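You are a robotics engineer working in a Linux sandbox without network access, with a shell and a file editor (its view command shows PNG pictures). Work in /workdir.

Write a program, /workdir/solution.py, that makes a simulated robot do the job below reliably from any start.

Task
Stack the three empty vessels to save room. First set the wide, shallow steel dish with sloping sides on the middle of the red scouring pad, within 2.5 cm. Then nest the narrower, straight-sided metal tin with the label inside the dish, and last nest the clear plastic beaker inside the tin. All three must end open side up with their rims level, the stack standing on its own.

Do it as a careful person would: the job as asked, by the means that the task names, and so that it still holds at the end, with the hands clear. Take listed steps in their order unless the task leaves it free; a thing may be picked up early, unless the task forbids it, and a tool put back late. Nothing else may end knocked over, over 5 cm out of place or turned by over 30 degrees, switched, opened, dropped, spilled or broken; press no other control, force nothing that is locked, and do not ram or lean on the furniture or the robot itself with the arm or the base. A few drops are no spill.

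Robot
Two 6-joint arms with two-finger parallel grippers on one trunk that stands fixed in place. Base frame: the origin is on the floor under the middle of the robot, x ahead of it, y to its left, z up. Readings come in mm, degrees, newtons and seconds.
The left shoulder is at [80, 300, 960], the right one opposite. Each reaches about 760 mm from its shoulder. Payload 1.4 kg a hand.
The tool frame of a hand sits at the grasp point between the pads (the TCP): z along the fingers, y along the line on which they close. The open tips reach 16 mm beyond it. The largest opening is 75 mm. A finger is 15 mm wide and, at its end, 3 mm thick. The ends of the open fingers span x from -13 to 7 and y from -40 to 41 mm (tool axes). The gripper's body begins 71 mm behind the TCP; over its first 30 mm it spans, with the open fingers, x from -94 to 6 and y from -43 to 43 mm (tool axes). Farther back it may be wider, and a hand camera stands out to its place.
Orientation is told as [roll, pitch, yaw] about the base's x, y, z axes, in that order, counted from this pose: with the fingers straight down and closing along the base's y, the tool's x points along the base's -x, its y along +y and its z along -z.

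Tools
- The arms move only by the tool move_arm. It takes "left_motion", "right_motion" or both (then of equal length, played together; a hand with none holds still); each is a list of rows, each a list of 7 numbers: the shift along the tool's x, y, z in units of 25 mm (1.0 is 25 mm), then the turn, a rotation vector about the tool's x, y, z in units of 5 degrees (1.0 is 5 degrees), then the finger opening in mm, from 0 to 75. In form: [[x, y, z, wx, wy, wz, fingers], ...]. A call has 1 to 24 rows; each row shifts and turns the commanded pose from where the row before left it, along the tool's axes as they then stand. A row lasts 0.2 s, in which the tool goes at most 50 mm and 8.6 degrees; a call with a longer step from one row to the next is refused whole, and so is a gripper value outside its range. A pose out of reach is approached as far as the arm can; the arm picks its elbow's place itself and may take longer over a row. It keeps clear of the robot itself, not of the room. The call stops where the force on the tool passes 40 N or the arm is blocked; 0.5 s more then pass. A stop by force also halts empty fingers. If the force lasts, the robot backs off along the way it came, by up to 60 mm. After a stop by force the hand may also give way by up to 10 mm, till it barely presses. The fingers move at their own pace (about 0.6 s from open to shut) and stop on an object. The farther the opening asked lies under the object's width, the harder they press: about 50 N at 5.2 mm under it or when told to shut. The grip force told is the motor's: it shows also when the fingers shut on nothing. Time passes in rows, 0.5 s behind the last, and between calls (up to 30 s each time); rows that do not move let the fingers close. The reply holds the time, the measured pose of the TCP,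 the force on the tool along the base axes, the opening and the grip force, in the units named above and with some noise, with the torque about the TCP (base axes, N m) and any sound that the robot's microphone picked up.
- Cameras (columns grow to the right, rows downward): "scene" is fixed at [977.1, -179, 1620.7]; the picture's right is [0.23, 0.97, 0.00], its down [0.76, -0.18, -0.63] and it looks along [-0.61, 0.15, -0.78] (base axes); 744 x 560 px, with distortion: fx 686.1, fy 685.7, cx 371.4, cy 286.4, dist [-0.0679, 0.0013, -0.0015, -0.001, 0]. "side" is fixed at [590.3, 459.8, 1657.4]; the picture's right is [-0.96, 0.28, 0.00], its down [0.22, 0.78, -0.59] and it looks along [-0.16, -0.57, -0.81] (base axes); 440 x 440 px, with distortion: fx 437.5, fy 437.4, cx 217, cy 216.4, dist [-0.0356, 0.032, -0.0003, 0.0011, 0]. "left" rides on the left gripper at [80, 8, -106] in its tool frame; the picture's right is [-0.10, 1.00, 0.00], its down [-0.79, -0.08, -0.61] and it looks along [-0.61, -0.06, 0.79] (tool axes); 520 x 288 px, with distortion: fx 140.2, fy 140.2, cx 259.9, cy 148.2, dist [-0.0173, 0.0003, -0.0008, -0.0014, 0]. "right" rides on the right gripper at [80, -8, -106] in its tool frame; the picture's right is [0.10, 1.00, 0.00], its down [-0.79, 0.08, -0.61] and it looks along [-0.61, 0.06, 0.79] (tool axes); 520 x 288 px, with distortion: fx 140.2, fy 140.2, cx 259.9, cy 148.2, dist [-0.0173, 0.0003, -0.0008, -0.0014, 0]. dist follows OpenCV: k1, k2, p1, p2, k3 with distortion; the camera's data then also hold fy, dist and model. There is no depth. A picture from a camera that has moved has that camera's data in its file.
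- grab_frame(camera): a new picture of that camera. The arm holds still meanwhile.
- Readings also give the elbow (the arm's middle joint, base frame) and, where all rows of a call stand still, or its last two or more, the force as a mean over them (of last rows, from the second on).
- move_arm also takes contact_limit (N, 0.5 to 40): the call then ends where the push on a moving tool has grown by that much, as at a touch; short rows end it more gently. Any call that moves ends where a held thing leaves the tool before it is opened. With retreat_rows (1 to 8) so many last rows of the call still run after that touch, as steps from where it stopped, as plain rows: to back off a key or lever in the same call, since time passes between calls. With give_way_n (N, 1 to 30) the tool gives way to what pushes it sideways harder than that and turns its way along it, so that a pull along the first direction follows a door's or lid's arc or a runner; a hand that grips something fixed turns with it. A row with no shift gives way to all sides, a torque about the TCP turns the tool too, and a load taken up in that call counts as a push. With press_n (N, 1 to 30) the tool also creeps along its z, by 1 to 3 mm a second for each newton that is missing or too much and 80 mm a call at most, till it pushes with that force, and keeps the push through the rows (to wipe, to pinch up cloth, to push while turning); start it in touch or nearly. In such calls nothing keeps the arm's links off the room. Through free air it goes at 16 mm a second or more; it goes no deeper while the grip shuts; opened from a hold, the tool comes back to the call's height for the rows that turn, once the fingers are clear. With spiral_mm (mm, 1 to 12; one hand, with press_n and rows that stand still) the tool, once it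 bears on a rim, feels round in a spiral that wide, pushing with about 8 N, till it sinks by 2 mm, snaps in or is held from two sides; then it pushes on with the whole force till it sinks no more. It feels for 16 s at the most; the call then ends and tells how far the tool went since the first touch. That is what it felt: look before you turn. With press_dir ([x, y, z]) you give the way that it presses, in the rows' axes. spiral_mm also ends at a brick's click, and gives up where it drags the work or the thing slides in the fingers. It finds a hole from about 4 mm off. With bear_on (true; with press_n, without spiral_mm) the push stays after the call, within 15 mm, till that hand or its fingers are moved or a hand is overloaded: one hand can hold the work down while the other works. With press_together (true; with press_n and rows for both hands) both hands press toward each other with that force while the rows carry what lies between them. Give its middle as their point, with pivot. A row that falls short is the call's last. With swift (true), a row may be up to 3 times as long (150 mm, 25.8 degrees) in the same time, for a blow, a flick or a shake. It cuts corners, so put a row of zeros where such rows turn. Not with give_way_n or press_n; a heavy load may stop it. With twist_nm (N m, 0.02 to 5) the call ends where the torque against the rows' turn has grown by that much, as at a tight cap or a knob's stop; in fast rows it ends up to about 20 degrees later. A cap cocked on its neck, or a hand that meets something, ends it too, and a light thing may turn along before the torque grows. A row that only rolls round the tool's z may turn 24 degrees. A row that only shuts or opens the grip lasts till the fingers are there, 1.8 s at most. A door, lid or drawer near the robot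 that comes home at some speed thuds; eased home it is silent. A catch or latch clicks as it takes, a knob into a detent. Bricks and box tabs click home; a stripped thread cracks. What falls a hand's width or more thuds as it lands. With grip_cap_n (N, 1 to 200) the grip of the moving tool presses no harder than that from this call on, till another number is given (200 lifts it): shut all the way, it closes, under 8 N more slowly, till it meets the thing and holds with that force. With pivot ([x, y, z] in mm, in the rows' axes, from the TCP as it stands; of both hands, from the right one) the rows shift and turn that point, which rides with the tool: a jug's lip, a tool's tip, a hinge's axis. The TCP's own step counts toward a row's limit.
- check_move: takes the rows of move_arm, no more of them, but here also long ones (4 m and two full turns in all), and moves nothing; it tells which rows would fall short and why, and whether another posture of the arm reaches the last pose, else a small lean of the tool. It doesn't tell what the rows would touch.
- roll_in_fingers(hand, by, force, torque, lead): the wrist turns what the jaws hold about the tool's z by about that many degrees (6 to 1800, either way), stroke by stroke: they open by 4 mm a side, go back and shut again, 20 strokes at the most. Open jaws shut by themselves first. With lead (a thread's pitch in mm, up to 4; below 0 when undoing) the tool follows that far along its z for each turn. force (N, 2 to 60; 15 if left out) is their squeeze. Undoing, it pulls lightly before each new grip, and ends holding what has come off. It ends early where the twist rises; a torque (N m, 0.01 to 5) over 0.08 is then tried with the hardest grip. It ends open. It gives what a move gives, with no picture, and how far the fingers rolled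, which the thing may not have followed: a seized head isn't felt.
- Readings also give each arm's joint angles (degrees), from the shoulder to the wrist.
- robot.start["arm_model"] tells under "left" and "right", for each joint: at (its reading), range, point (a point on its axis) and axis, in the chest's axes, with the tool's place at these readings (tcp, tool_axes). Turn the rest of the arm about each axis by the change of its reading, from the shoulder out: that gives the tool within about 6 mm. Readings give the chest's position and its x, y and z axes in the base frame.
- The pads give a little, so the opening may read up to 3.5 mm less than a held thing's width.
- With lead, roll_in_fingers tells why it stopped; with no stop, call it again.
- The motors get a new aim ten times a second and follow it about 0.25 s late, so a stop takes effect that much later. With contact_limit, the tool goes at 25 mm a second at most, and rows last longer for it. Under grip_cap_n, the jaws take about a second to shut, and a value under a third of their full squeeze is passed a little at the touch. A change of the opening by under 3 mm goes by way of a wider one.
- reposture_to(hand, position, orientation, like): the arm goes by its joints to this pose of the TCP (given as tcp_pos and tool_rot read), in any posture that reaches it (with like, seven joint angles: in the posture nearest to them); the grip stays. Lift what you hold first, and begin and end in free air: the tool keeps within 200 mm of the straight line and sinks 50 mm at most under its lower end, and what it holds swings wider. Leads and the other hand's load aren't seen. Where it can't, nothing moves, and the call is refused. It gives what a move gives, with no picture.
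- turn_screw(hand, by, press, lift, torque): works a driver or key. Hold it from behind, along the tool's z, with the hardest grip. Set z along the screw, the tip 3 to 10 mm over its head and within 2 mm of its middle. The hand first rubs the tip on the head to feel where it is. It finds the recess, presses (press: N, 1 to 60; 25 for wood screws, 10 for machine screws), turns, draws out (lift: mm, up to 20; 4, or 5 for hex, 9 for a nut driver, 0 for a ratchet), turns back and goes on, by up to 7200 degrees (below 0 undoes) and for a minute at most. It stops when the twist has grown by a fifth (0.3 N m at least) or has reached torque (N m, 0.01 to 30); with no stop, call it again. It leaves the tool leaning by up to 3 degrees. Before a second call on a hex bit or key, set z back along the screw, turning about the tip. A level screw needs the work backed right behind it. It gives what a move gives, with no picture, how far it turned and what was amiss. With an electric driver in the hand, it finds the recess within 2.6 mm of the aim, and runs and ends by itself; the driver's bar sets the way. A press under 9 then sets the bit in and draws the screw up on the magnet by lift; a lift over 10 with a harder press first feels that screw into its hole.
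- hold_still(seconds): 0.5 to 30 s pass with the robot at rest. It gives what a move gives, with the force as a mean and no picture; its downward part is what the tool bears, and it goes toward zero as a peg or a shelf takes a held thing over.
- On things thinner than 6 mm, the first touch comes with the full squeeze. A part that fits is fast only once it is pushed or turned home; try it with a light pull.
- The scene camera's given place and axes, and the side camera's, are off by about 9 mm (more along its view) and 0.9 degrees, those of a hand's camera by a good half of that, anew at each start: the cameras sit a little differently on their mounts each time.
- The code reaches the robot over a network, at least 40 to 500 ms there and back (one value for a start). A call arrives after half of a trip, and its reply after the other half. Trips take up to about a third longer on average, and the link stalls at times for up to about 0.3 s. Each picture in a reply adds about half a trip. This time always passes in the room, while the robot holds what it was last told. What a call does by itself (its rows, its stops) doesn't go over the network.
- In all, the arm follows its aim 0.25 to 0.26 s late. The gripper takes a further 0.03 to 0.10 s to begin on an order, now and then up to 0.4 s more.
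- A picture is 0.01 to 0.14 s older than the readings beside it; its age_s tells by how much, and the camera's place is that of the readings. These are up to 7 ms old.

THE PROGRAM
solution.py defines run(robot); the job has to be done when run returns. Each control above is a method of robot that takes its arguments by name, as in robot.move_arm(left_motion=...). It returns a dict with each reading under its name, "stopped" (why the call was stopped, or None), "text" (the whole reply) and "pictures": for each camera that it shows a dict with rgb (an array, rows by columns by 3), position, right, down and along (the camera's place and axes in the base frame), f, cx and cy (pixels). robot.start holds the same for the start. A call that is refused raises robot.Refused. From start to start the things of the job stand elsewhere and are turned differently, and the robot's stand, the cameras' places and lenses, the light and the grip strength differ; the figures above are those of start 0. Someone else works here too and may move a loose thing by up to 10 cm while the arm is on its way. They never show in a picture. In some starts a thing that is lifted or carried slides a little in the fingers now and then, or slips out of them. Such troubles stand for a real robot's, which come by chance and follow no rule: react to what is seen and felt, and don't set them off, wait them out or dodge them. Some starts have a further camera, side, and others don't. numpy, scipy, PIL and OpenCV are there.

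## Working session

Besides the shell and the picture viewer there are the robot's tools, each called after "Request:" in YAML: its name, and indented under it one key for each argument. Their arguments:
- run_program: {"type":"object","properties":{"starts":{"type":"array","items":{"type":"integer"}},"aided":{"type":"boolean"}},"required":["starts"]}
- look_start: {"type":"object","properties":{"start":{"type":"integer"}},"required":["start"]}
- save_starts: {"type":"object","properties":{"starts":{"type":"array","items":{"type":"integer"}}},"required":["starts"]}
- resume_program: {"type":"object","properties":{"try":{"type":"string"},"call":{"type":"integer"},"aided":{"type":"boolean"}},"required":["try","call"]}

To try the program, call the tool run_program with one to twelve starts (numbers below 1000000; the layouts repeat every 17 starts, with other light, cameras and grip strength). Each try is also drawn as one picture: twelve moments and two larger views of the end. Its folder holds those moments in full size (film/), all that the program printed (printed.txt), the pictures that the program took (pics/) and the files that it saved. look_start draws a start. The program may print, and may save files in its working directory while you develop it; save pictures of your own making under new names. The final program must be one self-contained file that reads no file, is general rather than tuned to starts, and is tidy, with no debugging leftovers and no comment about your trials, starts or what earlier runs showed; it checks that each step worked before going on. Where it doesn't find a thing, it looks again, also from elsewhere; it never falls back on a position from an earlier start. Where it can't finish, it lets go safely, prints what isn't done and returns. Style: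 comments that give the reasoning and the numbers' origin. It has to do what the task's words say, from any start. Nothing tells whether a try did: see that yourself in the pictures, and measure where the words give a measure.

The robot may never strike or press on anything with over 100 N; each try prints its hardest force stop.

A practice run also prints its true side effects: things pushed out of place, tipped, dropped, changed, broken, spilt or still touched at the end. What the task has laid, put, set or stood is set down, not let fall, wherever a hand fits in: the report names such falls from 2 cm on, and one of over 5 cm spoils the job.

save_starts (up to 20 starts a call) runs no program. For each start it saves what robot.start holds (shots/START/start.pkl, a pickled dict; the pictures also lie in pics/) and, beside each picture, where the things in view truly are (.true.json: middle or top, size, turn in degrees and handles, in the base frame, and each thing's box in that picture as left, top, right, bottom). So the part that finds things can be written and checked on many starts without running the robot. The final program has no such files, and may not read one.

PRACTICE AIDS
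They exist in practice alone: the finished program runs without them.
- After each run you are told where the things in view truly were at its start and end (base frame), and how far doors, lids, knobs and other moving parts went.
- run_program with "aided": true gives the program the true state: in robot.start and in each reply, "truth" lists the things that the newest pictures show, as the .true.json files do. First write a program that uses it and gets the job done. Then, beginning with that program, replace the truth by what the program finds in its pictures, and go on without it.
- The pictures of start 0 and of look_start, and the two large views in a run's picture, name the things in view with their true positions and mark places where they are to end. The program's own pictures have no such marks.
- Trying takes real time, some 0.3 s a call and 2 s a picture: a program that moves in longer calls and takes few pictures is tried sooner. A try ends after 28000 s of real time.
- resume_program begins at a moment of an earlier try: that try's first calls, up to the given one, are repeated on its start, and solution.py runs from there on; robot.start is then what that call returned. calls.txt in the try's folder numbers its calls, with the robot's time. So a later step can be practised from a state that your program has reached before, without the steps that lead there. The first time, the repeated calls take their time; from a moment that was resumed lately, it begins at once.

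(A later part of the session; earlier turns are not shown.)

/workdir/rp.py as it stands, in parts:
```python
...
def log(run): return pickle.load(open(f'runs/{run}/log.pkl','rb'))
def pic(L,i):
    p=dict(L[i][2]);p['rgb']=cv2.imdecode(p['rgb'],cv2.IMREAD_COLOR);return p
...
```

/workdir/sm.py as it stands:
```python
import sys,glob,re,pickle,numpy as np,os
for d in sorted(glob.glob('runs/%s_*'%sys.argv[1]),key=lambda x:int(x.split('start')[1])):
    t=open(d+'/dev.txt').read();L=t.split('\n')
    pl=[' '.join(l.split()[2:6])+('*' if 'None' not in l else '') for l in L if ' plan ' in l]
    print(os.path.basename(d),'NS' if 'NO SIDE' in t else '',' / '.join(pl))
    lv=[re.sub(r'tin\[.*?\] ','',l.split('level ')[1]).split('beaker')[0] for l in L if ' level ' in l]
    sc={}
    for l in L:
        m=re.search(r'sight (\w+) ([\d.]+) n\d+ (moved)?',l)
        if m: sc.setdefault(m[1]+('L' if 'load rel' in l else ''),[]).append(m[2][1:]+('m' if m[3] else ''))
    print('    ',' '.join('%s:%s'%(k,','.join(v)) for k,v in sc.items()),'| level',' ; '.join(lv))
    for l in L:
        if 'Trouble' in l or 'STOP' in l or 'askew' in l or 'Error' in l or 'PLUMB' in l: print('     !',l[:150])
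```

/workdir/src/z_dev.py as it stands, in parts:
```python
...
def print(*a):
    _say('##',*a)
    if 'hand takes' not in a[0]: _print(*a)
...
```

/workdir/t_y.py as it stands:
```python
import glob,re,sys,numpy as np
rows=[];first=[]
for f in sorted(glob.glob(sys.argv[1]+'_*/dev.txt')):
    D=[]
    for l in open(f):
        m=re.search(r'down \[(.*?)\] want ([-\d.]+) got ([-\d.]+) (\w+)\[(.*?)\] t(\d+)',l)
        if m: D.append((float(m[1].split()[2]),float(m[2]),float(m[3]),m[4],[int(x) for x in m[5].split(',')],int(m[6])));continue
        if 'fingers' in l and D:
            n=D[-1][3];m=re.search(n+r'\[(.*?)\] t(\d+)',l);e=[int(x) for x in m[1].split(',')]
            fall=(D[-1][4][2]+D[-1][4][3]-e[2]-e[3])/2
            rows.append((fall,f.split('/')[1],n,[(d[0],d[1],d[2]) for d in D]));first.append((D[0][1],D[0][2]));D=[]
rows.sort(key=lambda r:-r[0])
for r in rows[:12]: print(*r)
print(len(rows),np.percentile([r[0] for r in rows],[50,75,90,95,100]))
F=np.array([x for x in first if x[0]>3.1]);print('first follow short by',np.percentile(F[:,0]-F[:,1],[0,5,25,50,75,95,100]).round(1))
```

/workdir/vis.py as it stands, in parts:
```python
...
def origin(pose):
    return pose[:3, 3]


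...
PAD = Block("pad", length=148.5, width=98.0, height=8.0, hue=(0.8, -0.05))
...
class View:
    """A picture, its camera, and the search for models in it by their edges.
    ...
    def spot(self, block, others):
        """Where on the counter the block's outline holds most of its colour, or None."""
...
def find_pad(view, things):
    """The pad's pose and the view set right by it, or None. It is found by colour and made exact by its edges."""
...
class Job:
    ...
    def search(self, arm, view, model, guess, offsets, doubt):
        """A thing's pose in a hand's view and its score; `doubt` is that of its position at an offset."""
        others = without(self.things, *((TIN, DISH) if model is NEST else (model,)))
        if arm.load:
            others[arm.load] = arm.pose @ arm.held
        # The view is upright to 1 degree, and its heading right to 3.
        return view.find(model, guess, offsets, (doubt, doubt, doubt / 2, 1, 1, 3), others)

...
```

Request:
run_program:
  starts: [50,59,86,87,88,89,90,91]
  aided: true

```text
start 50: the program ran to its end; ended at 341 s after 138 calls; force stops 0; side effects: none; picture: runs/019_start50/film.png
truly, at the start (base frame, mm): weighing dish middle [564.0, 63.0, 820.0], turned 52.0 degrees; scouring pad middle [563.0, 248.0, 805.0], turned 177.0 degrees; scrap tin middle [672.0, -100.0, 828.0], turned 55.0 degrees; degreaser beaker middle [568.0, 386.0, 843.0], turned -31.0 degrees; nail brush middle [625.0, 494.0, 817.0], turned -90.0 degrees; jaws drawer middle [702.0, 235.0, 687.0], slid to 0.0 (shut 0.0, open 420.0); green start button middle [786.0, -385.0, 850.0], slid to -0.0 (shut 0.0, open 4.0); black stop button middle [786.0, -435.0, 850.0], slid to -0.0 (shut 0.0, open 4.0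); blue count clear button middle [786.0, -485.0, 850.0], slid to -0.0 (shut 0.0, open 4.0)
truly, at the end (base frame, mm): weighing dish middle [571.0, 253.0, 829.0], turned 70.0 degrees; scouring pad middle [565.0, 248.0, 804.0], turned 177.0 degrees; scrap tin middle [571.0, 253.0, 853.0], turned 65.0 degrees; degreaser beaker middle [576.0, 249.0, 872.0], turned -42.0 degrees; nail brush middle [625.0, 494.0, 817.0], turned -90.0 degrees
truly, parts that move: jaws drawer slides from 0 (shut) to 420 (open) mm: 0 at the start, 0 to 0 on the way, 0 at the end; green start button slides from 0 (shut) to 4 (open) mm: -0 at the start, -0 to -0 on the way, -0 at the end; black stop button slides from 0 (shut) to 4 (open) mm: -0 at the start, -0 to -0 on the way, -0 at the end; blue count clear button slides from 0 (shut) to 4 (open) mm: -0 at the start, -0 to -0 on the way, -0 at the end; collets drawer slides from 0 (shut) to 420 (open) mm: 0 at the start, 0 to 0 on the way, 0 at the end; cell light switch turns from 0 (shut) to 90 (open) degrees: 90 at the start, 90 to 90 on the way, 90 at the end
The three vessels are stacked on the pad.

start 59: the program ran to its end; ended at 503 s after 242 calls; force stops 0; side effects: none; picture: runs/019_start59/film.png
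truly, at the start (base frame, mm): weighing dish middle [550.0, -80.0, 820.0], turned 170.0 degrees; scouring pad middle [571.0, 74.0, 805.0], turned -19.0 degrees; scrap tin middle [440.0, -281.0, 828.0], turned 74.0 degrees; degreaser beaker middle [551.0, 254.0, 843.0], turned 18.0 degrees; nail brush middle [570.0, 370.0, 817.0], turned -90.0 degrees; jaws drawer middle [602.0, 235.0, 687.0], slid to 0.0 (shut 0.0, open 420.0); green start button middle [686.0, -385.0, 850.0], slid to -0.0 (shut 0.0, open 4.0); black stop button middle [686.0, -435.0, 850.0], slid to -0.0 (shut 0.0, open 4.0); blue count clear button middle [686.0, -485.0, 850.0], slid to -0.0 (shut 0.0, open 4.0); cell light switch middle [682.0, -556.0, 852.0], turned to 90.0 degrees (shut 0.0, open 90.0); collets drawer middle [602.0, 235.0, 557.0], slid to 0.0 (shut 0.0, open 420.0); console emergency stop middle [669.0, -600.0, 935.0], slid to 0.0 (shut 0.0, open 8.0); main switch middle [682.0, -631.0, 852.0], turned to 90.0 degrees (shut 0.0, open 90.0)
truly, at the end (base frame, mm): weighing dish middle [591.0, 69.0, 829.0], turned -180.0 degrees; scouring pad middle [574.0, 74.0, 804.0], turned -19.0 degrees; scrap tin middle [593.0, 69.0, 853.0], turned 70.0 degrees; degreaser beaker middle [595.0, 66.0, 872.0], turned 6.0 degrees; nail brush middle [570.0, 370.0, 817.0], turned -90.0 degrees; green start button middle [686.0, -385.0, 850.0], slid to -0.0 (shut 0.0, open 4.0); black stop button middle [686.0, -435.0, 850.0], slid to -0.0 (shut 0.0, open 4.0); blue count clear button middle [686.0, -485.0, 850.0], slid to -0.0 (shut 0.0, open 4.0); console emergency stop middle [669.0, -600.0, 935.0], slid to 0.0 (shut 0.0, open 8.0); jaws drawer middle [602.0, 235.0, 687.0], slid to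 0.0 (shut 0.0, open 420.0); cell light switch middle [682.0, -556.0, 852.0], turned to 90.0 degrees (shut 0.0, open 90.0)
truly, parts that move: jaws drawer slides from 0 (shut) to 420 (open) mm: 0 at the start, 0 to 0 on the way, 0 at the end; green start button slides from 0 (shut) to 4 (open) mm: -0 at the start, -0 to -0 on the way, -0 at the end; black stop button slides from 0 (shut) to 4 (open) mm: -0 at the start, -0 to -0 on the way, -0 at the end; blue count clear button slides from 0 (shut) to 4 (open) mm: -0 at the start, -0 to -0 on the way, -0 at the end; cell light switch turns from 0 (shut) to 90 (open) degrees: 90 at the start, 90 to 90 on the way, 90 at the end; collets drawer slides from 0 (shut) to 420 (open) mm: 0 at the start, 0 to 0 on the way, 0 at the end; console emergency stop slides from 0 (shut) to 8 (open) mm: 0 at the start, 0 to 0 on the way, 0 at the end; main switch turns from 0 (shut) to 90 (open) degrees: 90 at the start, 90 to 90 on the way, 90 at the end
The tin lies 9 degrees askew.
The three vessels are stacked on the pad.

start 86: the program ran to its end; ended at 541 s after 267 calls; force stops 0; side effects: none; picture: runs/019_start86/film.png
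truly, at the start (base frame, mm): weighing dish middle [543.0, -193.0, 820.0], turned 171.0 degrees; scouring pad middle [682.0, -31.0, 805.0], turned 149.0 degrees; scrap tin middle [655.0, -461.0, 828.0], turned -10.0 degrees; degreaser beaker middle [537.0, 63.0, 843.0], turned 148.0 degrees; nail brush middle [625.0, 228.0, 817.0], turned -90.0 degrees; jaws drawer middle [702.0, 235.0, 687.0], slid to 0.0 (shut 0.0, open 420.0); green start button middle [786.0, -385.0, 850.0], slid to -0.0 (shut 0.0, open 4.0); black stop button middle [786.0, -435.0, 850.0], slid to -0.0 (shut 0.0, open 4.0); blue count clear button middle [786.0, -485.0, 850.0], slid to -0.0 (shut 0.0, open 4.0)
truly, at the end (base frame, mm): weighing dish middle [696.0, -24.0, 829.0], turned -149.0 degrees; scouring pad middle [682.0, -31.0, 804.0], turned 149.0 degrees; scrap tin middle [696.0, -24.0, 853.0], turned -12.0 degrees; degreaser beaker middle [702.0, -21.0, 872.0], turned 133.0 degrees; nail brush middle [625.0, 228.0, 817.0], turned -90.0 degrees; green start button middle [786.0, -385.0, 850.0], slid to -0.0 (shut 0.0, open 4.0)
truly, parts that move: jaws drawer slides from 0 (shut) to 420 (open) mm: 0 at the start, 0 to 0 on the way, 0 at the end; green start button slides from 0 (shut) to 4 (open) mm: -0 at the start, -0 to -0 on the way, -0 at the end; black stop button slides from 0 (shut) to 4 (open) mm: -0 at the start, -0 to -0 on the way, -0 at the end; blue count clear button slides from 0 (shut) to 4 (open) mm: -0 at the start, -0 to -0 on the way, -0 at the end; narrow cupboard door turns from 0 (shut) to 100 (open) degrees: 0 at the start, 0 to 0 on the way, 0 at the end; collets drawer slides from 0 (shut) to 420 (open) mm: 0 at the start, 0 to 0 on the way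, 0 at the end; cell light switch turns from 0 (shut) to 90 (open) degrees: 90 at the start, 90 to 90 on the way, 90 at the end; console emergency stop slides from 0 (shut) to 8 (open) mm: 0 at the start, 0 to 0 on the way, 0 at the end
Trouble: the right hand does not get the tin to its place.
Trouble: the right hand does not get the tin to its place.
Trouble: the right hand does not get the tin to its place.
Trouble: the left hand does not get the beaker to its place.
The three vessels are stacked on the pad.

start 87: the program ran to its end; ended at 215 s after 103 calls; force stops 0; side effects: none; picture: runs/019_start87/film.png
truly, at the start (base frame, mm): weighing dish middle [522.0, -25.0, 820.0], turned -122.0 degrees; scouring pad middle [505.0, 179.0, 805.0], turned 82.0 degrees; scrap tin middle [649.0, -228.0, 828.0], turned 80.0 degrees; degreaser beaker middle [556.0, 330.0, 843.0], turned -178.0 degrees; nail brush middle [575.0, 440.0, 817.0], turned -90.0 degrees; jaws drawer middle [652.0, 185.0, 687.0], slid to 0.0 (shut 0.0, open 420.0); green start button middle [736.0, -435.0, 850.0], slid to -0.0 (shut 0.0, open 4.0); black stop button middle [736.0, -485.0, 850.0], slid to -0.0 (shut 0.0, open 4.0); blue count clear button middle [736.0, -535.0, 850.0], slid to -0.0 (shut 0.0, open 4.0); collets drawer middle [652.0, 185.0, 557.0], slid to 0.0 (shut 0.0, open 420.0)
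truly, at the end (base frame, mm): weighing dish middle [515.0, 179.0, 829.0], turned -95.0 degrees; scouring pad middle [506.0, 179.0, 804.0], turned 82.0 degrees; scrap tin middle [515.0, 179.0, 853.0], turned 142.0 degrees; degreaser beaker middle [516.0, 180.0, 872.0], turned 163.0 degrees; nail brush middle [575.0, 440.0, 817.0], turned -90.0 degrees
truly, parts that move: jaws drawer slides from 0 (shut) to 420 (open) mm: 0 at the start, 0 to 0 on the way, 0 at the end; green start button slides from 0 (shut) to 4 (open) mm: -0 at the start, -0 to -0 on the way, -0 at the end; black stop button slides from 0 (shut) to 4 (open) mm: -0 at the start, -0 to -0 on the way, -0 at the end; blue count clear button slides from 0 (shut) to 4 (open) mm: -0 at the start, -0 to -0 on the way, -0 at the end; collets drawer slides from 0 (shut) to 420 (open) mm: 0 at the start, 0 to 0 on the way, 0 at the end; cell light switch turns from 0 (shut) to 90 (open) degrees: 90 at the start, 90 to 90 on the way, 90 at the end
The three vessels are stacked on the pad.

start 88: the program ran to its end; ended at 242 s after 101 calls; force stops 0; side effects: none; picture: runs/019_start88/film.png
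truly, at the start (base frame, mm): weighing dish middle [529.0, -94.0, 820.0], turned -177.0 degrees; scouring pad middle [616.0, 60.0, 805.0], turned 12.0 degrees; scrap tin middle [584.0, -332.0, 828.0], turned -6.0 degrees; degreaser beaker middle [546.0, 177.0, 843.0], turned -29.0 degrees; nail brush middle [575.0, 338.0, 817.0], turned -90.0 degrees; jaws drawer middle [652.0, 285.0, 687.0], slid to 0.0 (shut 0.0, open 420.0); green start button middle [736.0, -335.0, 850.0], slid to -0.0 (shut 0.0, open 4.0); black stop button middle [736.0, -385.0, 850.0], slid to -0.0 (shut 0.0, open 4.0); blue count clear button middle [736.0, -435.0, 850.0], slid to -0.0 (shut 0.0, open 4.0); cell light switch middle [732.0, -506.0, 852.0], turned to 90.0 degrees (shut 0.0, open 90.0); console emergency stop middle [719.0, -550.0, 935.0], slid to 0.0 (shut 0.0, open 8.0); collets drawer middle [652.0, 285.0, 557.0], slid to 0.0 (shut 0.0, open 420.0); main switch middle [732.0, -581.0, 852.0], turned to 90.0 degrees (shut 0.0, open 90.0)
truly, at the end (base frame, mm): weighing dish middle [624.0, 63.0, 829.0], turned -165.0 degrees; scouring pad middle [617.0, 60.0, 804.0], turned 12.0 degrees; scrap tin middle [624.0, 63.0, 853.0], turned 60.0 degrees; degreaser beaker middle [633.0, 60.0, 872.0], turned -38.0 degrees; nail brush middle [575.0, 338.0, 817.0], turned -90.0 degrees; black stop button middle [736.0, -385.0, 850.0], slid to -0.0 (shut 0.0, open 4.0); green start button middle [736.0, -335.0, 850.0], slid to -0.0 (shut 0.0, open 4.0); console emergency stop middle [719.0, -550.0, 935.0], slid to 0.0 (shut 0.0, open 8.0); blue count clear button middle [736.0, -435.0, 850.0], slid to -0.0 (shut 0.0, open 4.0); jaws drawer middle [652.0, 285.0, 687.0], slid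 to 0.0 (shut 0.0, open 420.0); cell light switch middle [732.0, -506.0, 852.0], turned to 90.0 degrees (shut 0.0, open 90.0)
truly, parts that move: jaws drawer slides from 0 (shut) to 420 (open) mm: 0 at the start, 0 to 0 on the way, 0 at the end; green start button slides from 0 (shut) to 4 (open) mm: -0 at the start, -0 to -0 on the way, -0 at the end; black stop button slides from 0 (shut) to 4 (open) mm: -0 at the start, -0 to -0 on the way, -0 at the end; blue count clear button slides from 0 (shut) to 4 (open) mm: -0 at the start, -0 to -0 on the way, -0 at the end; cell light switch turns from 0 (shut) to 90 (open) degrees: 90 at the start, 90 to 90 on the way, 90 at the end; console emergency stop slides from 0 (shut) to 8 (open) mm: 0 at the start, 0 to 0 on the way, 0 at the end; collets drawer slides from 0 (shut) to 420 (open) mm: 0 at the start, 0 to 0 on the way, 0 at the end; main switch turns from 0 (shut) to 90 (open) degrees: 90 at the start, 90 to 90 on the way, 90 at the end
The three vessels are stacked on the pad.

start 89: the program ran to its end; ended at 231 s after 105 calls; force stops 0; side effects: none; picture: runs/019_start89/film.png
truly, at the start (base frame, mm): weighing dish middle [667.0, -269.0, 820.0], turned -26.0 degrees; scouring pad middle [584.0, -75.0, 805.0], turned -22.0 degrees; scrap tin middle [675.0, -446.0, 828.0], turned -98.0 degrees; degreaser beaker middle [559.0, 90.0, 843.0], turned -178.0 degrees; nail brush middle [625.0, 183.0, 817.0], turned -90.0 degrees; jaws drawer middle [702.0, 235.0, 687.0], slid to 0.0 (shut 0.0, open 420.0); green start button middle [786.0, -385.0, 850.0], slid to -0.0 (shut 0.0, open 4.0); black stop button middle [786.0, -435.0, 850.0], slid to -0.0 (shut 0.0, open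 4.0); blue count clear button middle [786.0, -485.0, 850.0], slid to -0.0 (shut 0.0, open 4.0)
truly, at the end (base frame, mm): weighing dish middle [589.0, -70.0, 829.0], turned -15.0 degrees; scouring pad middle [585.0, -74.0, 804.0], turned -22.0 degrees; scrap tin middle [590.0, -70.0, 853.0], turned -72.0 degrees; degreaser beaker middle [596.0, -68.0, 872.0], turned 168.0 degrees; nail brush middle [625.0, 183.0, 817.0], turned -90.0 degrees
truly, parts that move: jaws drawer slides from 0 (shut) to 420 (open) mm: 0 at the start, 0 to 0 on the way, 0 at the end; green start button slides from 0 (shut) to 4 (open) mm: -0 at the start, -0 to -0 on the way, -0 at the end; black stop button slides from 0 (shut) to 4 (open) mm: -0 at the start, -0 to -0 on the way, -0 at the end; blue count clear button slides from 0 (shut) to 4 (open) mm: -0 at the start, -0 to -0 on the way, -0 at the end; cell light switch turns from 0 (shut) to 90 (open) degrees: 90 at the start, 90 to 90 on the way, 90 at the end; console emergency stop slides from 0 (shut) to 8 (open) mm: 0 at the start, 0 to 0 on the way, 0 at the end; main switch turns from 0 (shut) to 90 (open) degrees: 90 at the start, 90 to 90 on the way, 90 at the end; narrow cupboard door turns from 0 (shut) to 100 (open) degrees: 0 at the start, 0 to 0 on the way, 0 at the end
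The three vessels are stacked on the pad.

start 90: the program ran to its end; ended at 342 s after 151 calls; force stops 0; side effects: none; picture: runs/019_start90/film.png
truly, at the start (base frame, mm): weighing dish middle [602.0, -21.0, 820.0], turned -80.0 degrees; scouring pad middle [589.0, 195.0, 805.0], turned 96.0 degrees; scrap tin middle [553.0, -205.0, 828.0], turned -150.0 degrees; degreaser beaker middle [710.0, 464.0, 843.0], turned 142.0 degrees; nail brush middle [625.0, 490.0, 817.0], turned -90.0 degrees; jaws drawer middle [702.0, 235.0, 687.0], slid to 0.0 (shut 0.0, open 420.0); green start button middle [786.0, -385.0, 850.0], slid to -0.0 (shut 0.0, open 4.0); black stop button middle [786.0, -435.0, 850.0], slid to -0.0 (shut 0.0, open 4.0); blue count clear button middle [786.0, -485.0, 850.0], slid to -0.0 (shut 0.0, open 4.0)
truly, at the end (base frame, mm): weighing dish middle [596.0, 194.0, 829.0], turned -55.0 degrees; scouring pad middle [591.0, 195.0, 804.0], turned 96.0 degrees; scrap tin middle [596.0, 194.0, 853.0], turned -89.0 degrees; degreaser beaker middle [602.0, 191.0, 872.0], turned 107.0 degrees; nail brush middle [625.0, 490.0, 817.0], turned -90.0 degrees
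truly, parts that move: jaws drawer slides from 0 (shut) to 420 (open) mm: 0 at the start, 0 to 0 on the way, 0 at the end; green start button slides from 0 (shut) to 4 (open) mm: -0 at the start, -0 to -0 on the way, -0 at the end; black stop button slides from 0 (shut) to 4 (open) mm: -0 at the start, -0 to -0 on the way, -0 at the end; blue count clear button slides from 0 (shut) to 4 (open) mm: -0 at the start, -0 to -0 on the way, -0 at the end; collets drawer slides from 0 (shut) to 420 (open) mm: 0 at the start, 0 to 0 on the way, 0 at the end; cell light switch turns from 0 (shut) to 90 (open) degrees: 90 at the start, 90 to 90 on the way, 90 at the end; console emergency stop slides from 0 (shut) to 8 (open) mm: 0 at the start, 0 to 0 on the way, 0 at the end; main switch turns from 0 (shut) to 90 (open) degrees: 90 at the start, 90 to 90 on the way, 90 at the end
Trouble: the left arm was stopped in row 10 (left hand): the held thing left the tool; the commanded pose is now the measured one.
The three vessels are stacked on the pad.

start 91: the program ran to its end; ended at 239 s after 105 calls; force stops 0; side effects: none; picture: runs/019_start91/film.png
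truly, at the start (base frame, mm): weighing dish middle [648.0, -365.0, 820.0], turned 55.0 degrees; scouring pad middle [632.0, -132.0, 805.0], turned 108.0 degrees; scrap tin middle [500.0, -505.0, 828.0], turned 164.0 degrees; degreaser beaker middle [501.0, -11.0, 843.0], turned 111.0 degrees; nail brush middle [575.0, 129.0, 817.0], turned -90.0 degrees; jaws drawer middle [652.0, 185.0, 687.0], slid to 0.0 (shut 0.0, open 420.0); green start button middle [736.0, -435.0, 850.0], slid to -0.0 (shut 0.0, open 4.0); black stop button middle [736.0, -485.0, 850.0], slid to -0.0 (shut 0.0, open 4.0); blue count clear button middle [736.0, -535.0, 850.0], slid to -0.0 (shut 0.0, open 4.0); collets drawer middle [652.0, 185.0, 557.0], slid to 0.0 (shut 0.0, open 420.0)
truly, at the end (base frame, mm): weighing dish middle [640.0, -128.0, 829.0], turned 84.0 degrees; scouring pad middle [633.0, -132.0, 804.0], turned 108.0 degrees; scrap tin middle [639.0, -128.0, 853.0], turned -146.0 degrees; degreaser beaker middle [642.0, -128.0, 872.0], turned 94.0 degrees; nail brush middle [575.0, 129.0, 817.0], turned -90.0 degrees; green start button middle [736.0, -435.0, 850.0], slid to -0.0 (shut 0.0, open 4.0); black stop button middle [736.0, -485.0, 850.0], slid to -0.0 (shut 0.0, open 4.0)
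truly, parts that move: jaws drawer slides from 0 (shut) to 420 (open) mm: 0 at the start, 0 to 0 on the way, 0 at the end; green start button slides from 0 (shut) to 4 (open) mm: -0 at the start, -0 to -0 on the way, -0 at the end; black stop button slides from 0 (shut) to 4 (open) mm: -0 at the start, -0 to -0 on the way, -0 at the end; blue count clear button slides from 0 (shut) to 4 (open) mm: -0 at the start, -0 to -0 on the way, -0 at the end; collets drawer slides from 0 (shut) to 420 (open) mm: 0 at the start, 0 to 0 on the way, 0 at the end; cell light switch turns from 0 (shut) to 90 (open) degrees: 90 at the start, 90 to 90 on the way, 90 at the end; console emergency stop slides from 0 (shut) to 8 (open) mm: 0 at the start, 0 to 0 on the way, 0 at the end; main switch turns from 0 (shut) to 90 (open) degrees: 90 at the start, 90 to 90 on the way, 90 at the end
The three vessels are stacked on the pad.
```

```bash
cd /workdir && python t_y.py 'runs/019' | cut -c1-200 | sed -n '1,3p;13,14p'; python sm.py 019 | grep -A6 -E "start(59|86)" | cut -c1-330
```

```text
3.5 019_start59 beaker [(53.7, 15.0, 15.9), (38.4, 15.0, 15.3), (21.5, 15.0, 16.9), (4.2, 15.0, 17.3), (1.2, 3.0, 3.0), (-1.4, 3.0, 2.6), (-3.9, 3.0, 2.5), (-4.2, 3.0, 0.3), (-5.5, 3.0, 1.3)]
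3.0 019_start50 tin [(10.0, 15.0, 16.8), (9.1, 3.0, 0.9), (8.9, 3.0, 0.2), (7.7, 3.0, 1.2), (6.4, 3.0, 1.3), (5.9, 3.0, 0.5)]
3.0 019_start59 beaker [(9.8, 15.0, 16.4), (5.6, 3.0, 4.2), (3.4, 3.0, 2.2), (1.3, 3.0, 2.1), (0.3, 3.0, 1.0), (0.1, 3.0, 0.2)]
35 [0.  1.  2.  3.  3.5]
first follow short by [-5.9 -4.2 -2.6 -1.   0.5  2.   6.2]
019_start59 NS dish left -1 50 / tin right -1 55 / beaker left 0 50 / beaker left 0 55* / tin left -1 45* / tin left -1 40 / beaker left 0 50
     dish:.53,.55 padL:.85 tin:.71,.63,.42,.40,.65,.56 dishL:.68,.72,.72,.71,.72,.73,.73,.69,.66,.67,.67 beaker:.72,.65,.44,.35,.74,.58 tinL:.53,.53,.48,.47,.52,.48 | level 0.55 tilt 2.0 nest 0.49 [-6.  2.  4.] t1  ; 0.41 tilt 8.9 nest 0.39 [-12.  10.   8.] t8  ; 0.49 tilt 2.4 nest 0.44 [ 5. -4. -6.] t3  ; 0.39 tilt 4.2 nest 0.4
     !  256.9 ## The tin lies 9 degrees askew.
019_start86 NS dish right 1 50 / tin right -1 60 / tin right 1 50* / tin right -1 60 / tin right -1 60 / tin right -1 60 / beaker right 0 70 / beaker left 0 70 / beaker right 0 70
     dish:.50,.59 padL:.89 tin:.70,.59,.72,.64,.62,.53,.65,.53,.66,.53 dishL:.62,.71,.71,.72,.69 beaker:.80m,.53,.42,.75,.69 tinL:.53,.43,.39,.39,.40 | level 0.59 tilt 1.5 nest 0.57 [-2. -0. -2.] t1  ; 0.60 tilt 1.2 nest 0.55 [-2.  1.  0.] t1  ; 0.47 tilt 1.6 nest 0.52 [-7. -1. -1.] t1 
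     !   91.2 ## Trouble: the right hand does not get the tin to its place.
     !  203.3 ## Trouble: the right hand does not get the tin to its place.
     !  258.2 ## Trouble: the right hand does not get the tin to its place.
     !  399.2 ## Trouble: the left hand does not get the beaker to its place.
019_start87 NS dish left 1 40 / tin right 1 55 / beaker left 0 40
```

```bash
cd /workdir && grep -E "plan|down|fingers|level|##|survey|load" runs/019_start59/dev.txt | cut -c1-215 | sed 's/brush.*//; s/ beaker\[55[0-9], 25.*//' | head -75
```

```text
  18.0 survey pad[576, 69, 808] t0.0 dish[555, -87, 840] t0.0 tin[443, -288, 855] t0.0
  18.0 plan dish left -1 50 None
  48.3 ## The left hand takes the dish to the pad.
  53.7   fingers 0 -> 4.2 moved [ 0.9 -0.7 -0.3] dish[554, -86, 799, 843] t1 tin[440, -281, 800, 855] t0
  55.6  load 0.64 w 4.2 d [-1.9 -2.4  3.9] [-1.4  1.   1.6] dish[552, -84, 821, 864] t1
  59.7  load 0.67 w 3.8 d [-1.1  0.2  1.8] [ 0.2 -1.9 -0.9] dish[553, 137, 833, 882] t3
  59.7  sight pad 0.85 n3  corr [-4.6  3.4  4.1] [-0. -0.  0.] off [-5. -6.  9.] [-2.4 -2.   2.6] | load rel [-23.9  64.2  70.5] tilt [-1.   2.2] | dish[553, 137, 833, 882] t3 pad[571, 74, 800, 809] t0
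  65.4  load 0.61 w 3.8 d [ 0.  -0.2 -0.5] [ 0.1 -0.4 -0.7] dish[576, 74, 817, 860] t1
  67.6    down [-0.7  0.   4.4] want 6.0 got 7.7 dish[578, 75, 811, 852] t0
  68.8    down [-0.4  0.   2.8] want 3.0 got 1.6 dish[578, 75, 810, 851] t0
  70.0    down [ 0.7 -0.5  1.8] want 3.0 got 1.0 dish[579, 75, 809, 851] t1
  71.3    down [ 1.5 -1.3  1.9] want 3.0 got -0.1 dish[580, 74, 808, 851] t1
  74.4   fingers 23.8 -> 23.8 moved [ 1.4 -1.2  1.4] dish[582, 73, 809, 850] t0 tin[440, -281, 800, 855] t0
  80.9 survey pad[576, 69, 808] t0.0 dish[587, 66, 848] t0.0 tin[442, -288, 855] t0.0
  80.9 plan tin right -1 55 None
  94.6 ## The right hand takes the tin to the dish.
 100.2   fingers 0 -> 6.1 moved [1.8 0.1 1.8] dish[582, 73, 809, 850] t0 tin[447, -282, 800, 857] t1
 102.1  load 0.52 w 5.9 d [-2.6 -1.9  0.3] [ 1.8 -4.  -3.2] tin[445, -283, 823, 885] t3
 107.9  load 0.56 w 5.9 d [ 0.2 -0.8  1.7] [-3.8 -2.8  0.7] tin[589, 73, 864, 926] t4
 107.9  sight dish 0.68 n3  corr [ 8.4 -0.2 -6. ] [0. 0. 0.] off [  4. -10.  -4.] [ 1.3 -0.2 -1.5] | load rel [ 7.1 -1.1 74.9] tilt [-1.2 -2.9] | tin[589, 73, 864, 926] t4 dish[582, 73, 809, 850] t0
 110.3  load 0.59 w 5.9 d [-0.3  0.5  0.5] [ 1.3  3.1 -0.8] tin[581, 73, 852, 920] t6
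 110.3  sight dish 0.72 n3  corr [-0.   0.6  0.1] [-0.  0.  0.] off [ 4. -9. -4.] [ 1.2 -0.3 -1.4] | load rel [ 1.1  1.3 64.5] tilt [3.  1.7] | tin[581, 73, 852, 920] t6 dish[582, 73, 809, 850] t0
 112.3  load 0.57 w 5.9 d [-0.8 -0.6 -1.3] [ 0.6  1.3 -1.4] tin[582, 72, 854, 916] t3
 112.3  sight dish 0.72 n3  corr [-0.6 -0.  -0.3] [ 0. -0. -0.] off [ 3. -9. -4.] [ 1.6 -0.3 -1.8] | load rel [-0.6 -0.6 64.4] tilt [0.9 2.4] | tin[582, 72, 854, 916] t3 dish[582, 73, 809, 850] t0
 117.2  load 0.57 w 5.9 d [-0.6 -0.   0.2] [-0.8 -0.2 -1. ] tin[583, 77, 861, 918] t1
 117.2  sight dish 0.71 n3  corr [-1.6  2.  -0.2] [ 0. -0. -0.] off [ 1. -7. -5.] [ 1.5 -0.2 -1.7] | load rel [-0.6  2.1 68.7] tilt [-0.6 -0. ] | tin[583, 77, 861, 918] t1 dish[582, 73, 809, 850] t0
 122.0  load 0.52 w 5.9 d [ 2.1 -0.1  1.4] [-2.2 -4.6  2.9] tin[583, 75, 857, 915] t2
 122.0  sight dish 0.72 n3  corr [-0.5  0.8  0.7] [-0.  0.  0.] off [ 1. -6. -4.] [ 1.5 -0.6 -1.8] | load rel [-1.5  0.  65.5] tilt [-4.4 -4.1] | tin[583, 75, 857, 915] t2 dish[582, 73, 809, 850] t0
 125.6  load 0.56 w 5.9 d [-2.4  1.4 -0.1] [ 2.9  4.8 -3.2] tin[584, 73, 853, 922] t6
 125.6  sight dish 0.73 n3  corr [ 0.4 -0.1 -0.2] [ 0. -0.  0.] off [ 1. -6. -4.] [ 1.4 -0.4 -1.6] | load rel [ 3.3  1.5 66.2] tilt [4.1 4.7] | tin[584, 73, 853, 922] t6 dish[582, 73, 809, 850] t0
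 127.8  load 0.52 w 5.9 d [ 1.8 -1.   0.3] [-2.7 -4.3  2.8] tin[581, 73, 856, 915] t2
 127.8  sight dish 0.73 n3  corr [-0.2 -0.2 -0.8] [ 0. -0.  0.] off [ 1. -6. -5.] [ 1.4 -0.1 -1.6] | load rel [-2.1 -1.5 64.8] tilt [ 0.7 -0.4] | tin[581, 73, 856, 915] t2 dish[582, 73, 809, 850] t0
 130.4    down [-1.3  0.4 19.4] want 15.0 got 14.0 tin[584, 72, 843, 901] t1
 132.3    down [ 0.2 -2.3  5.1] want 13.4 got 14.3 tin[584, 71, 829, 886] t1
 133.5    down [ 0.1 -1.7  3.8] want 3.0 got 1.3 tin[584, 72, 828, 885] t1
 134.8    down [ 0.5 -1.1  0.6] want 3.0 got 3.2 tin[585, 72, 824, 882] t1
 136.0    down [ 1.1 -0.   0.3] want 3.0 got 0.3 tin[586, 73, 824, 882] t1
 137.3    down [ 2.   0.1 -0.6] want 3.0 got 0.9 tin[587, 73, 824, 881] t1
 140.8   fingers 25.9 -> 25.7 moved [0.2 0.3 0.4] dish[587, 74, 809, 850] t0 tin[587, 74, 824, 882] t1
 147.9 survey pad[577, 69, 808] t0.0 dish[592, 70, 848] t0.0 tin[593, 66, 880] t0.0 beaker[559, 249, 885] t0.0 
 161.4 level 0.55 tilt 2.0 nest 0.49 [-6.  2.  4.] tin[587, 74, 824, 882] t1
 161.4 plan beaker left 0 50 None
 168.7 ## The left hand takes the beaker to the tin.
 175.5   fingers 0 -> 58.4 moved [0.3 0.2 0.2] dish[587, 74, 809, 850] t0 tin[587, 74, 824, 882] t1
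 177.4  load 0.60 w 58.4 d [ 3.9 -0.4 -4. ] [-0.  0.  0.]
 180.2  load 0.54 w 58.4 d [-0.  -0.7 -0.8] [ 0.  0. -0.] beaker[548, 184, 910, 996] t1
 180.2  sight tin 0.53 n3  corr [ 2.2 -6.4 -4.3] [-0. -0.  0.] off [-2. -9.  5.] [-2.3 -2.5  2.8] | load rel [-42.9 106.1 113.3] tilt [-0.2 -0.9] | beaker[548, 184, 910, 996] t1 tin[587, 74, 824, 882] t1
 185.1  load 0.67 w 57.6 d [-4.6  0.7 -4.2] [-0.  0.  0.] beaker[590, 76, 898, 987] t3
 185.1  sight tin 0.53 n3  corr [1.2 3.1 1.4] [ 0. -0.  0.] off [-1. -6.  7.] [-2.3 -2.7  2.8] | load rel [  1.3   3.6 103.7] tilt [-0.2 -0. ] | beaker[590, 76, 898, 987] t3 tin[587, 74, 824, 882] t1
 187.3    down [-0.4  0.3 53.7] want 15.0 got 15.9 beaker[587, 74, 886, 978] t4
 189.2    down [-0.5 -1.4 38.4] want 15.0 got 15.3 beaker[587, 72, 871, 963] t4
 191.0    down [ 0.2  0.6 21.5] want 15.0 got 16.9 beaker[586, 72, 854, 946] t4
 192.9    down [-1.1 -0.5  4.2] want 15.0 got 17.3 beaker[586, 72, 837, 928] t4
 194.1    down [-0.1 -0.4  1.2] want 3.0 got 3.0 beaker[586, 72, 834, 926] t4
 195.4    down [-0.3 -0.4 -1.4] want 3.0 got 2.6 beaker[586, 72, 831, 923] t5
 196.6    down [-0.  -0.3 -3.9] want 3.0 got 2.5 beaker[587, 72, 829, 920] t5
 197.9    down [ 1.5 -1.  -4.2] want 3.0 got 0.3 beaker[588, 71, 828, 920] t5
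 199.1    down [ 2.2 -0.9 -5.5] want 3.0 got 1.3 beaker[589, 71, 827, 920] t5
 202.2   fingers 72 -> 71.8 moved [-0.4 -0.2  0. ] dish[591, 75, 809, 850] t0 tin[592, 72, 817, 889] t8 beaker[603, 63, 822, 918] t8
 209.0 survey pad[577, 70, 808] t0.0 dish[596, 71, 848] t0.0 beaker[610, 46, 897] t0.0 
 230.3 survey pad[577, 69, 808] t0.0 dish[596, 71, 848] t0.0 tin[602, 63, 880] t0.0 beaker[610, 55, 914] t0.0 
 256.9 ## The tin lies 9 degrees askew.
 256.9 level 0.41 tilt 8.9 nest 0.39 [-12.  10.   8.] tin[592, 72, 817, 889] t8 beaker[603, 63, 822, 918] t8
 256.9 plan beaker left 0 55 [548. -82. 885.]
 273.8 ## The left hand takes the beaker aside.
 281.9   fingers 0 -> 58.9 moved [-0.1  0.1 -2.3] dish[591, 75, 809, 850] t0 tin[592, 73, 817, 888] t8 beaker[605, 66, 823, 918] t7
 284.9  load 0.43 w 58.9 d [2.2 1.1 2.3] [ 0. -0. -0.] beaker[606, 67, 900, 996] t8
 290.4    down [-1.7  1.   9.8] want 15.0 got 16.4 beaker[543, -67, 807, 903] t8
 291.6    down [-1.1  0.5  5.6] want 3.0 got 4.2 beaker[543, -67, 803, 899] t8
 292.9    down [-0.7  0.5  3.4] want 3.0 got 2.2 beaker[544, -67, 800, 897] t8
 294.1    down [-0.2 -0.4  1.3] want 3.0 got 2.1 beaker[544, -68, 798, 894] t8
 295.4    down [ 1.6 -1.4  0.3] want 3.0 got 1.0 beaker[546, -69, 798, 894] t8
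 296.6    down [ 2.6 -2.4  0.1] want 3.0 got 0.2 beaker[547, -71, 798, 893] t7
 299.7   fingers 72 -> 71.9 moved [ 0.1  0.  -0.1] dish[591, 75, 809, 850] t0 tin[592, 73, 817, 888] t8 beaker[545, -68, 800, 885] t0
 306.8 survey pad[577, 69, 808] t0.0 dish[596, 71, 848] t0.0 tin[601, 63, 880] t0.0 beaker[549, -72, 885] t0.0 
```

```bash
cd /workdir && cat > t_y2.py <<'EOF'
import glob,re,sys,numpy as np
R=[]
def vec(n,l):
    m=re.search(n+r'\[(.*?)\] t(\d+)',l);return m and np.array([int(x) for x in m[1].split(',')])
for f in sorted(glob.glob(sys.argv[1]+'_*/dev.txt')):
    L=open(f).read().split('\n');pad=None;seq=[];aim=None;hand=None;last=None;down=False
    for l in L:
        if '  true' in l: pad=vec('pad',l);fin=vec('dish',l)
        if ' plan ' in l: name,h=l.split()[2:4];aside='None' not in l
        if ' load ' in l and 'load rel' not in l and name=='dish': last=vec('dish',l)
        if 'down [' in l: down=True
        if 'fingers' in l and down:
            down=False
            if not aside and vec('dish',l)[2]>805:
                if name=='dish': seq=[last[:2],vec('dish',l)[:2]];hand=h;p0=pad[:2]
                else: seq.append(vec('dish',l)[:2])
    if len(seq)==4:
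        b=np.array([80,300 if hand=='left' else -300]);u=(p0-b)/np.linalg.norm(p0-b);v=np.array([-u[1],u[0]])*(1 if hand=='left' else -1)
        R.append([[(s-p0)@u,(s-p0)@v] for s in seq]+[[(fin[:2]-pad[:2])@u,(fin[:2]-pad[:2])@v]])
R=np.array(R);print(len(R))
for k,n in enumerate(['hanging','dish set','tin set','beaker set','final vs final pad']): print(n,R[:,k].mean(0).round(1),R[:,k].std(0).round(1),'max',np.linalg.norm(R[:,k],axis=1).max().round(1))
EOF
python t_y2.py 'runs/01[2-9]'; grep -E "plan|fingers 0|##|survey| load " runs/019_start86/dev.txt | cut -c1-150 | sed 's/brush.*//; s/ dish\[6.*tin/ tin/; s/moved \[.*\] tin/ tin/' | sed -n '7,44p'
```

```text
48
hanging [1.4 0.8] [2.3 2.5] max 6.4
dish set [4.5 0.8] [2.6 2.3] max 10.2
tin set [6.  0.9] [2.8 3.4] max 13.0
beaker set [6.3 0.9] [2.8 3.4] max 13.9
final vs final pad [5.3 0.7] [2.7 3.2] max 13.0
  48.2  sight pad 0.89 n3  corr [ 2.2 -0.5 -1.4] [-0. -0. -0.] off [-34. -21.  -0.] [ 2.1  1.5 -1.4] | load rel [ 14.9 -61.3  65.5] tilt [1.4 1.3] | d
  52.6  load 0.69 w 3.9 d [ 0.4 -0.3 -1.7] [-1.2 -0.5 -0. ] dish[687, -32, 817, 860] t1
  70.4 survey pad[653, -51, 808] t0.0 tin[616, -486, 855] t0.0 beaker[510, 46, 885] t0.0 
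  70.4 plan tin right -1 60 None
  83.7 ## The right hand takes the tin to the dish.
  89.3   fingers 0 -> 6.1  tin[658, -466, 800, 857] t1 beaker[537, 63, 800, 885] t0
  91.2  load 0.63 w 6.1 d [-3.2 -3.  -0.4] [-0.4 -3.7 -0.1] tin[654, -465, 820, 877] t1
  91.2 ## Trouble: the right hand does not get the tin to its place.
  93.0   fingers 0 -> 6.1  tin[654, -465, 820, 877] t1 beaker[537, 63, 800, 885] t0
 125.4 survey pad[653, -51, 808] t0.0 tin[619, -488, 855] t0.0 beaker[511, 46, 885] t0.0 
 125.4 plan tin right 1 50 [ 502. -188.  855.]
 148.4 ## The right hand takes the tin aside.
 155.4   fingers 0 -> 5.5  tin[664, -464, 800, 857] t1 beaker[537, 63, 800, 885] t0
 157.2  load 0.65 w 5.4 d [-3.5  2.   2.9] [-0.4 -0.6  2.2] tin[661, -461, 817, 875] t2
 180.1 survey pad[653, -51, 808] t0.0 tin[514, -184, 855] t0.0 beaker[510, 47, 885] t0.0 
 180.1 plan tin right -1 60 None
 193.4 ## The right hand takes the tin to the dish.
 201.5   fingers 0 -> 5.5  tin[554, -165, 800, 856] t0 beaker[537, 63, 800, 885] t0
 203.3  load 0.54 w 5.5 d [-4.1 -2.5 -0.6] [-0.5 -2.4 -1.3] tin[552, -166, 823, 881] t1
 203.3 ## Trouble: the right hand does not get the tin to its place.
 205.1   fingers 0 -> 5.5  tin[552, -166, 824, 881] t1 beaker[537, 63, 800, 885] t0
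 231.5 survey pad[653, -51, 808] t0.0 tin[522, -182, 855] t0.0 beaker[510, 46, 885] t0.0 
 231.5 plan tin right -1 60 None
 251.0 ## The right hand takes the tin to the dish.
 256.4   fingers 0 -> 6.0  tin[560, -163, 800, 857] t1 beaker[537, 63, 800, 885] t0
 258.2  load 0.50 w 6.0 d [-1.9 -1.8  2.2] [-0.6 -3.8 -0.7] tin[558, -164, 823, 879] t1
 258.2 ## Trouble: the right hand does not get the tin to its place.
 259.9   fingers 0 -> 6.0  tin[558, -165, 823, 879] t1 beaker[537, 63, 800, 885] t0
 288.9 survey pad[653, -51, 808] t0.0 tin[525, -186, 855] t0.0 beaker[510, 46, 885] t0.0 
 288.9 plan tin right -1 60 None
 308.1 ## The right hand takes the tin to the dish.
 314.9   fingers 0 -> 6.5  tin[567, -167, 799, 858] t2 beaker[537, 63, 800, 885] t0
 316.7  load 0.47 w 6.1 d [-4.6 -2.3  3.1] [ 0.  -2.4 -4.3] tin[565, -168, 820, 882] t3
 320.7  load 0.44 w 6.1 d [0.7 0.1 0.5] [-1.  -1.7  1.4] tin[695, -28, 868, 925] t1
 320.7  sight dish 0.62 n3  corr [ 7.3 -0.7 -3.3] [-0. -0. -0.] off [-31. -21.  -3.] [ 1.6 -0.5 -2.3] | load rel [ 2.6 -1.6 75.8] tilt [-1.8 -0.9] | t
 325.8  load 0.48 w 6.1 d [ 0.2 -0.1 -0.1] [-0.3 -0.3  0.1] tin[687, -26, 852, 914] t3
 325.8  sight dish 0.71 n3  corr [-0.9  1.   0.5] [-0.  0.  0.] off [-31. -20.  -3.] [ 1.5 -0.5 -2.3] | load rel [-4.5  0.3 62.6] tilt [0.4 0.1] | tin
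 330.6  load 0.51 w 6.1 d [-0.2  0.2  1.5] [-0.7  0.9 -0.3] tin[689, -26, 855, 916] t3
```

```bash
cd /workdir && export OMP_NUM_THREADS=1 && cat > t_y3.py <<'EOF'
import glob,re,sys,numpy as np
for pat in ('01[3-5]','01[6-9]'):
    E=[]
    for f in sorted(glob.glob('runs/'+pat+'_*/dev.txt')):
        t=open(f).read();a=re.search(r'survey pad\[(.*?)\]',t);b=re.search(r'true pad\[(.*?)\]',t)
        E.append(int(np.linalg.norm(np.array(eval(a[1])[:2])-np.array(eval(b[1])[:2]))))
    print(pat,sorted(E))
from rp import *
L=log('019_start86')
for i,e in enumerate(L):
    if e[0]=='survey': break
    if e[0]=='pic':
        v=View(pic(L,i));r=find_pad(v,{});print(e[1],origin(v.pose).round(),r and origin(r[0]).round(),v.spot(PAD,{}) is not None and origin(v.spot(PAD,{})))
EOF
python t_y3.py; grep -E -A3 "plan beaker" runs/019_start86/dev.txt | grep -E "plan|sight" | cut -c1-170
```

```text
01[3-5] [2, 2, 2, 2, 3, 3, 4, 5, 5, 5, 5, 5, 5, 5, 6, 6, 6, 6, 7, 8, 9, 10, 10, 10, 11, 11, 11, 13]
01[6-9] [2, 3, 3, 3, 3, 4, 4, 4, 5, 5, 6, 6, 6, 7, 7, 7, 8, 8, 8, 9, 9, 9, 9, 10, 18, 36]
left [ 344.  270. 1051.] None False
left [ 344.  270. 1051.] None False
right [ 344. -272. 1051.] None False
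right [ 344. -272. 1051.] None False
scene [1032.  435. 1514.] [652. -51. 808.] [652. -48. 808.]
 369.7 plan beaker right 0 70 None
 375.1  sight beaker 0.80 n6 moved corr [0.  0.  1.4] [0. 0. 0.] off [-31. -20.  -1.] [ 1.6 -0.2 -2.6]  beaker[613, 117, 800, 885] t0
 375.1 plan beaker left 0 70 None
 387.6  sight beaker 0.53 n3  corr [-26.3  -6.1 -15.8] [0. 0. 0.] off [-26.  -6. -16.] [-1.6  3.1  1.2]  beaker[613, 117, 800, 885] t0
 464.3 plan beaker right 0 70 None
 469.7  sight beaker 0.75 n3  corr [ 0.8 -2.6 -0.5] [-0. -0. -0.] off [-30. -23.  -2.] [ 1.6  0.1 -2.8]  beaker[622, 115, 800, 885] t0
```

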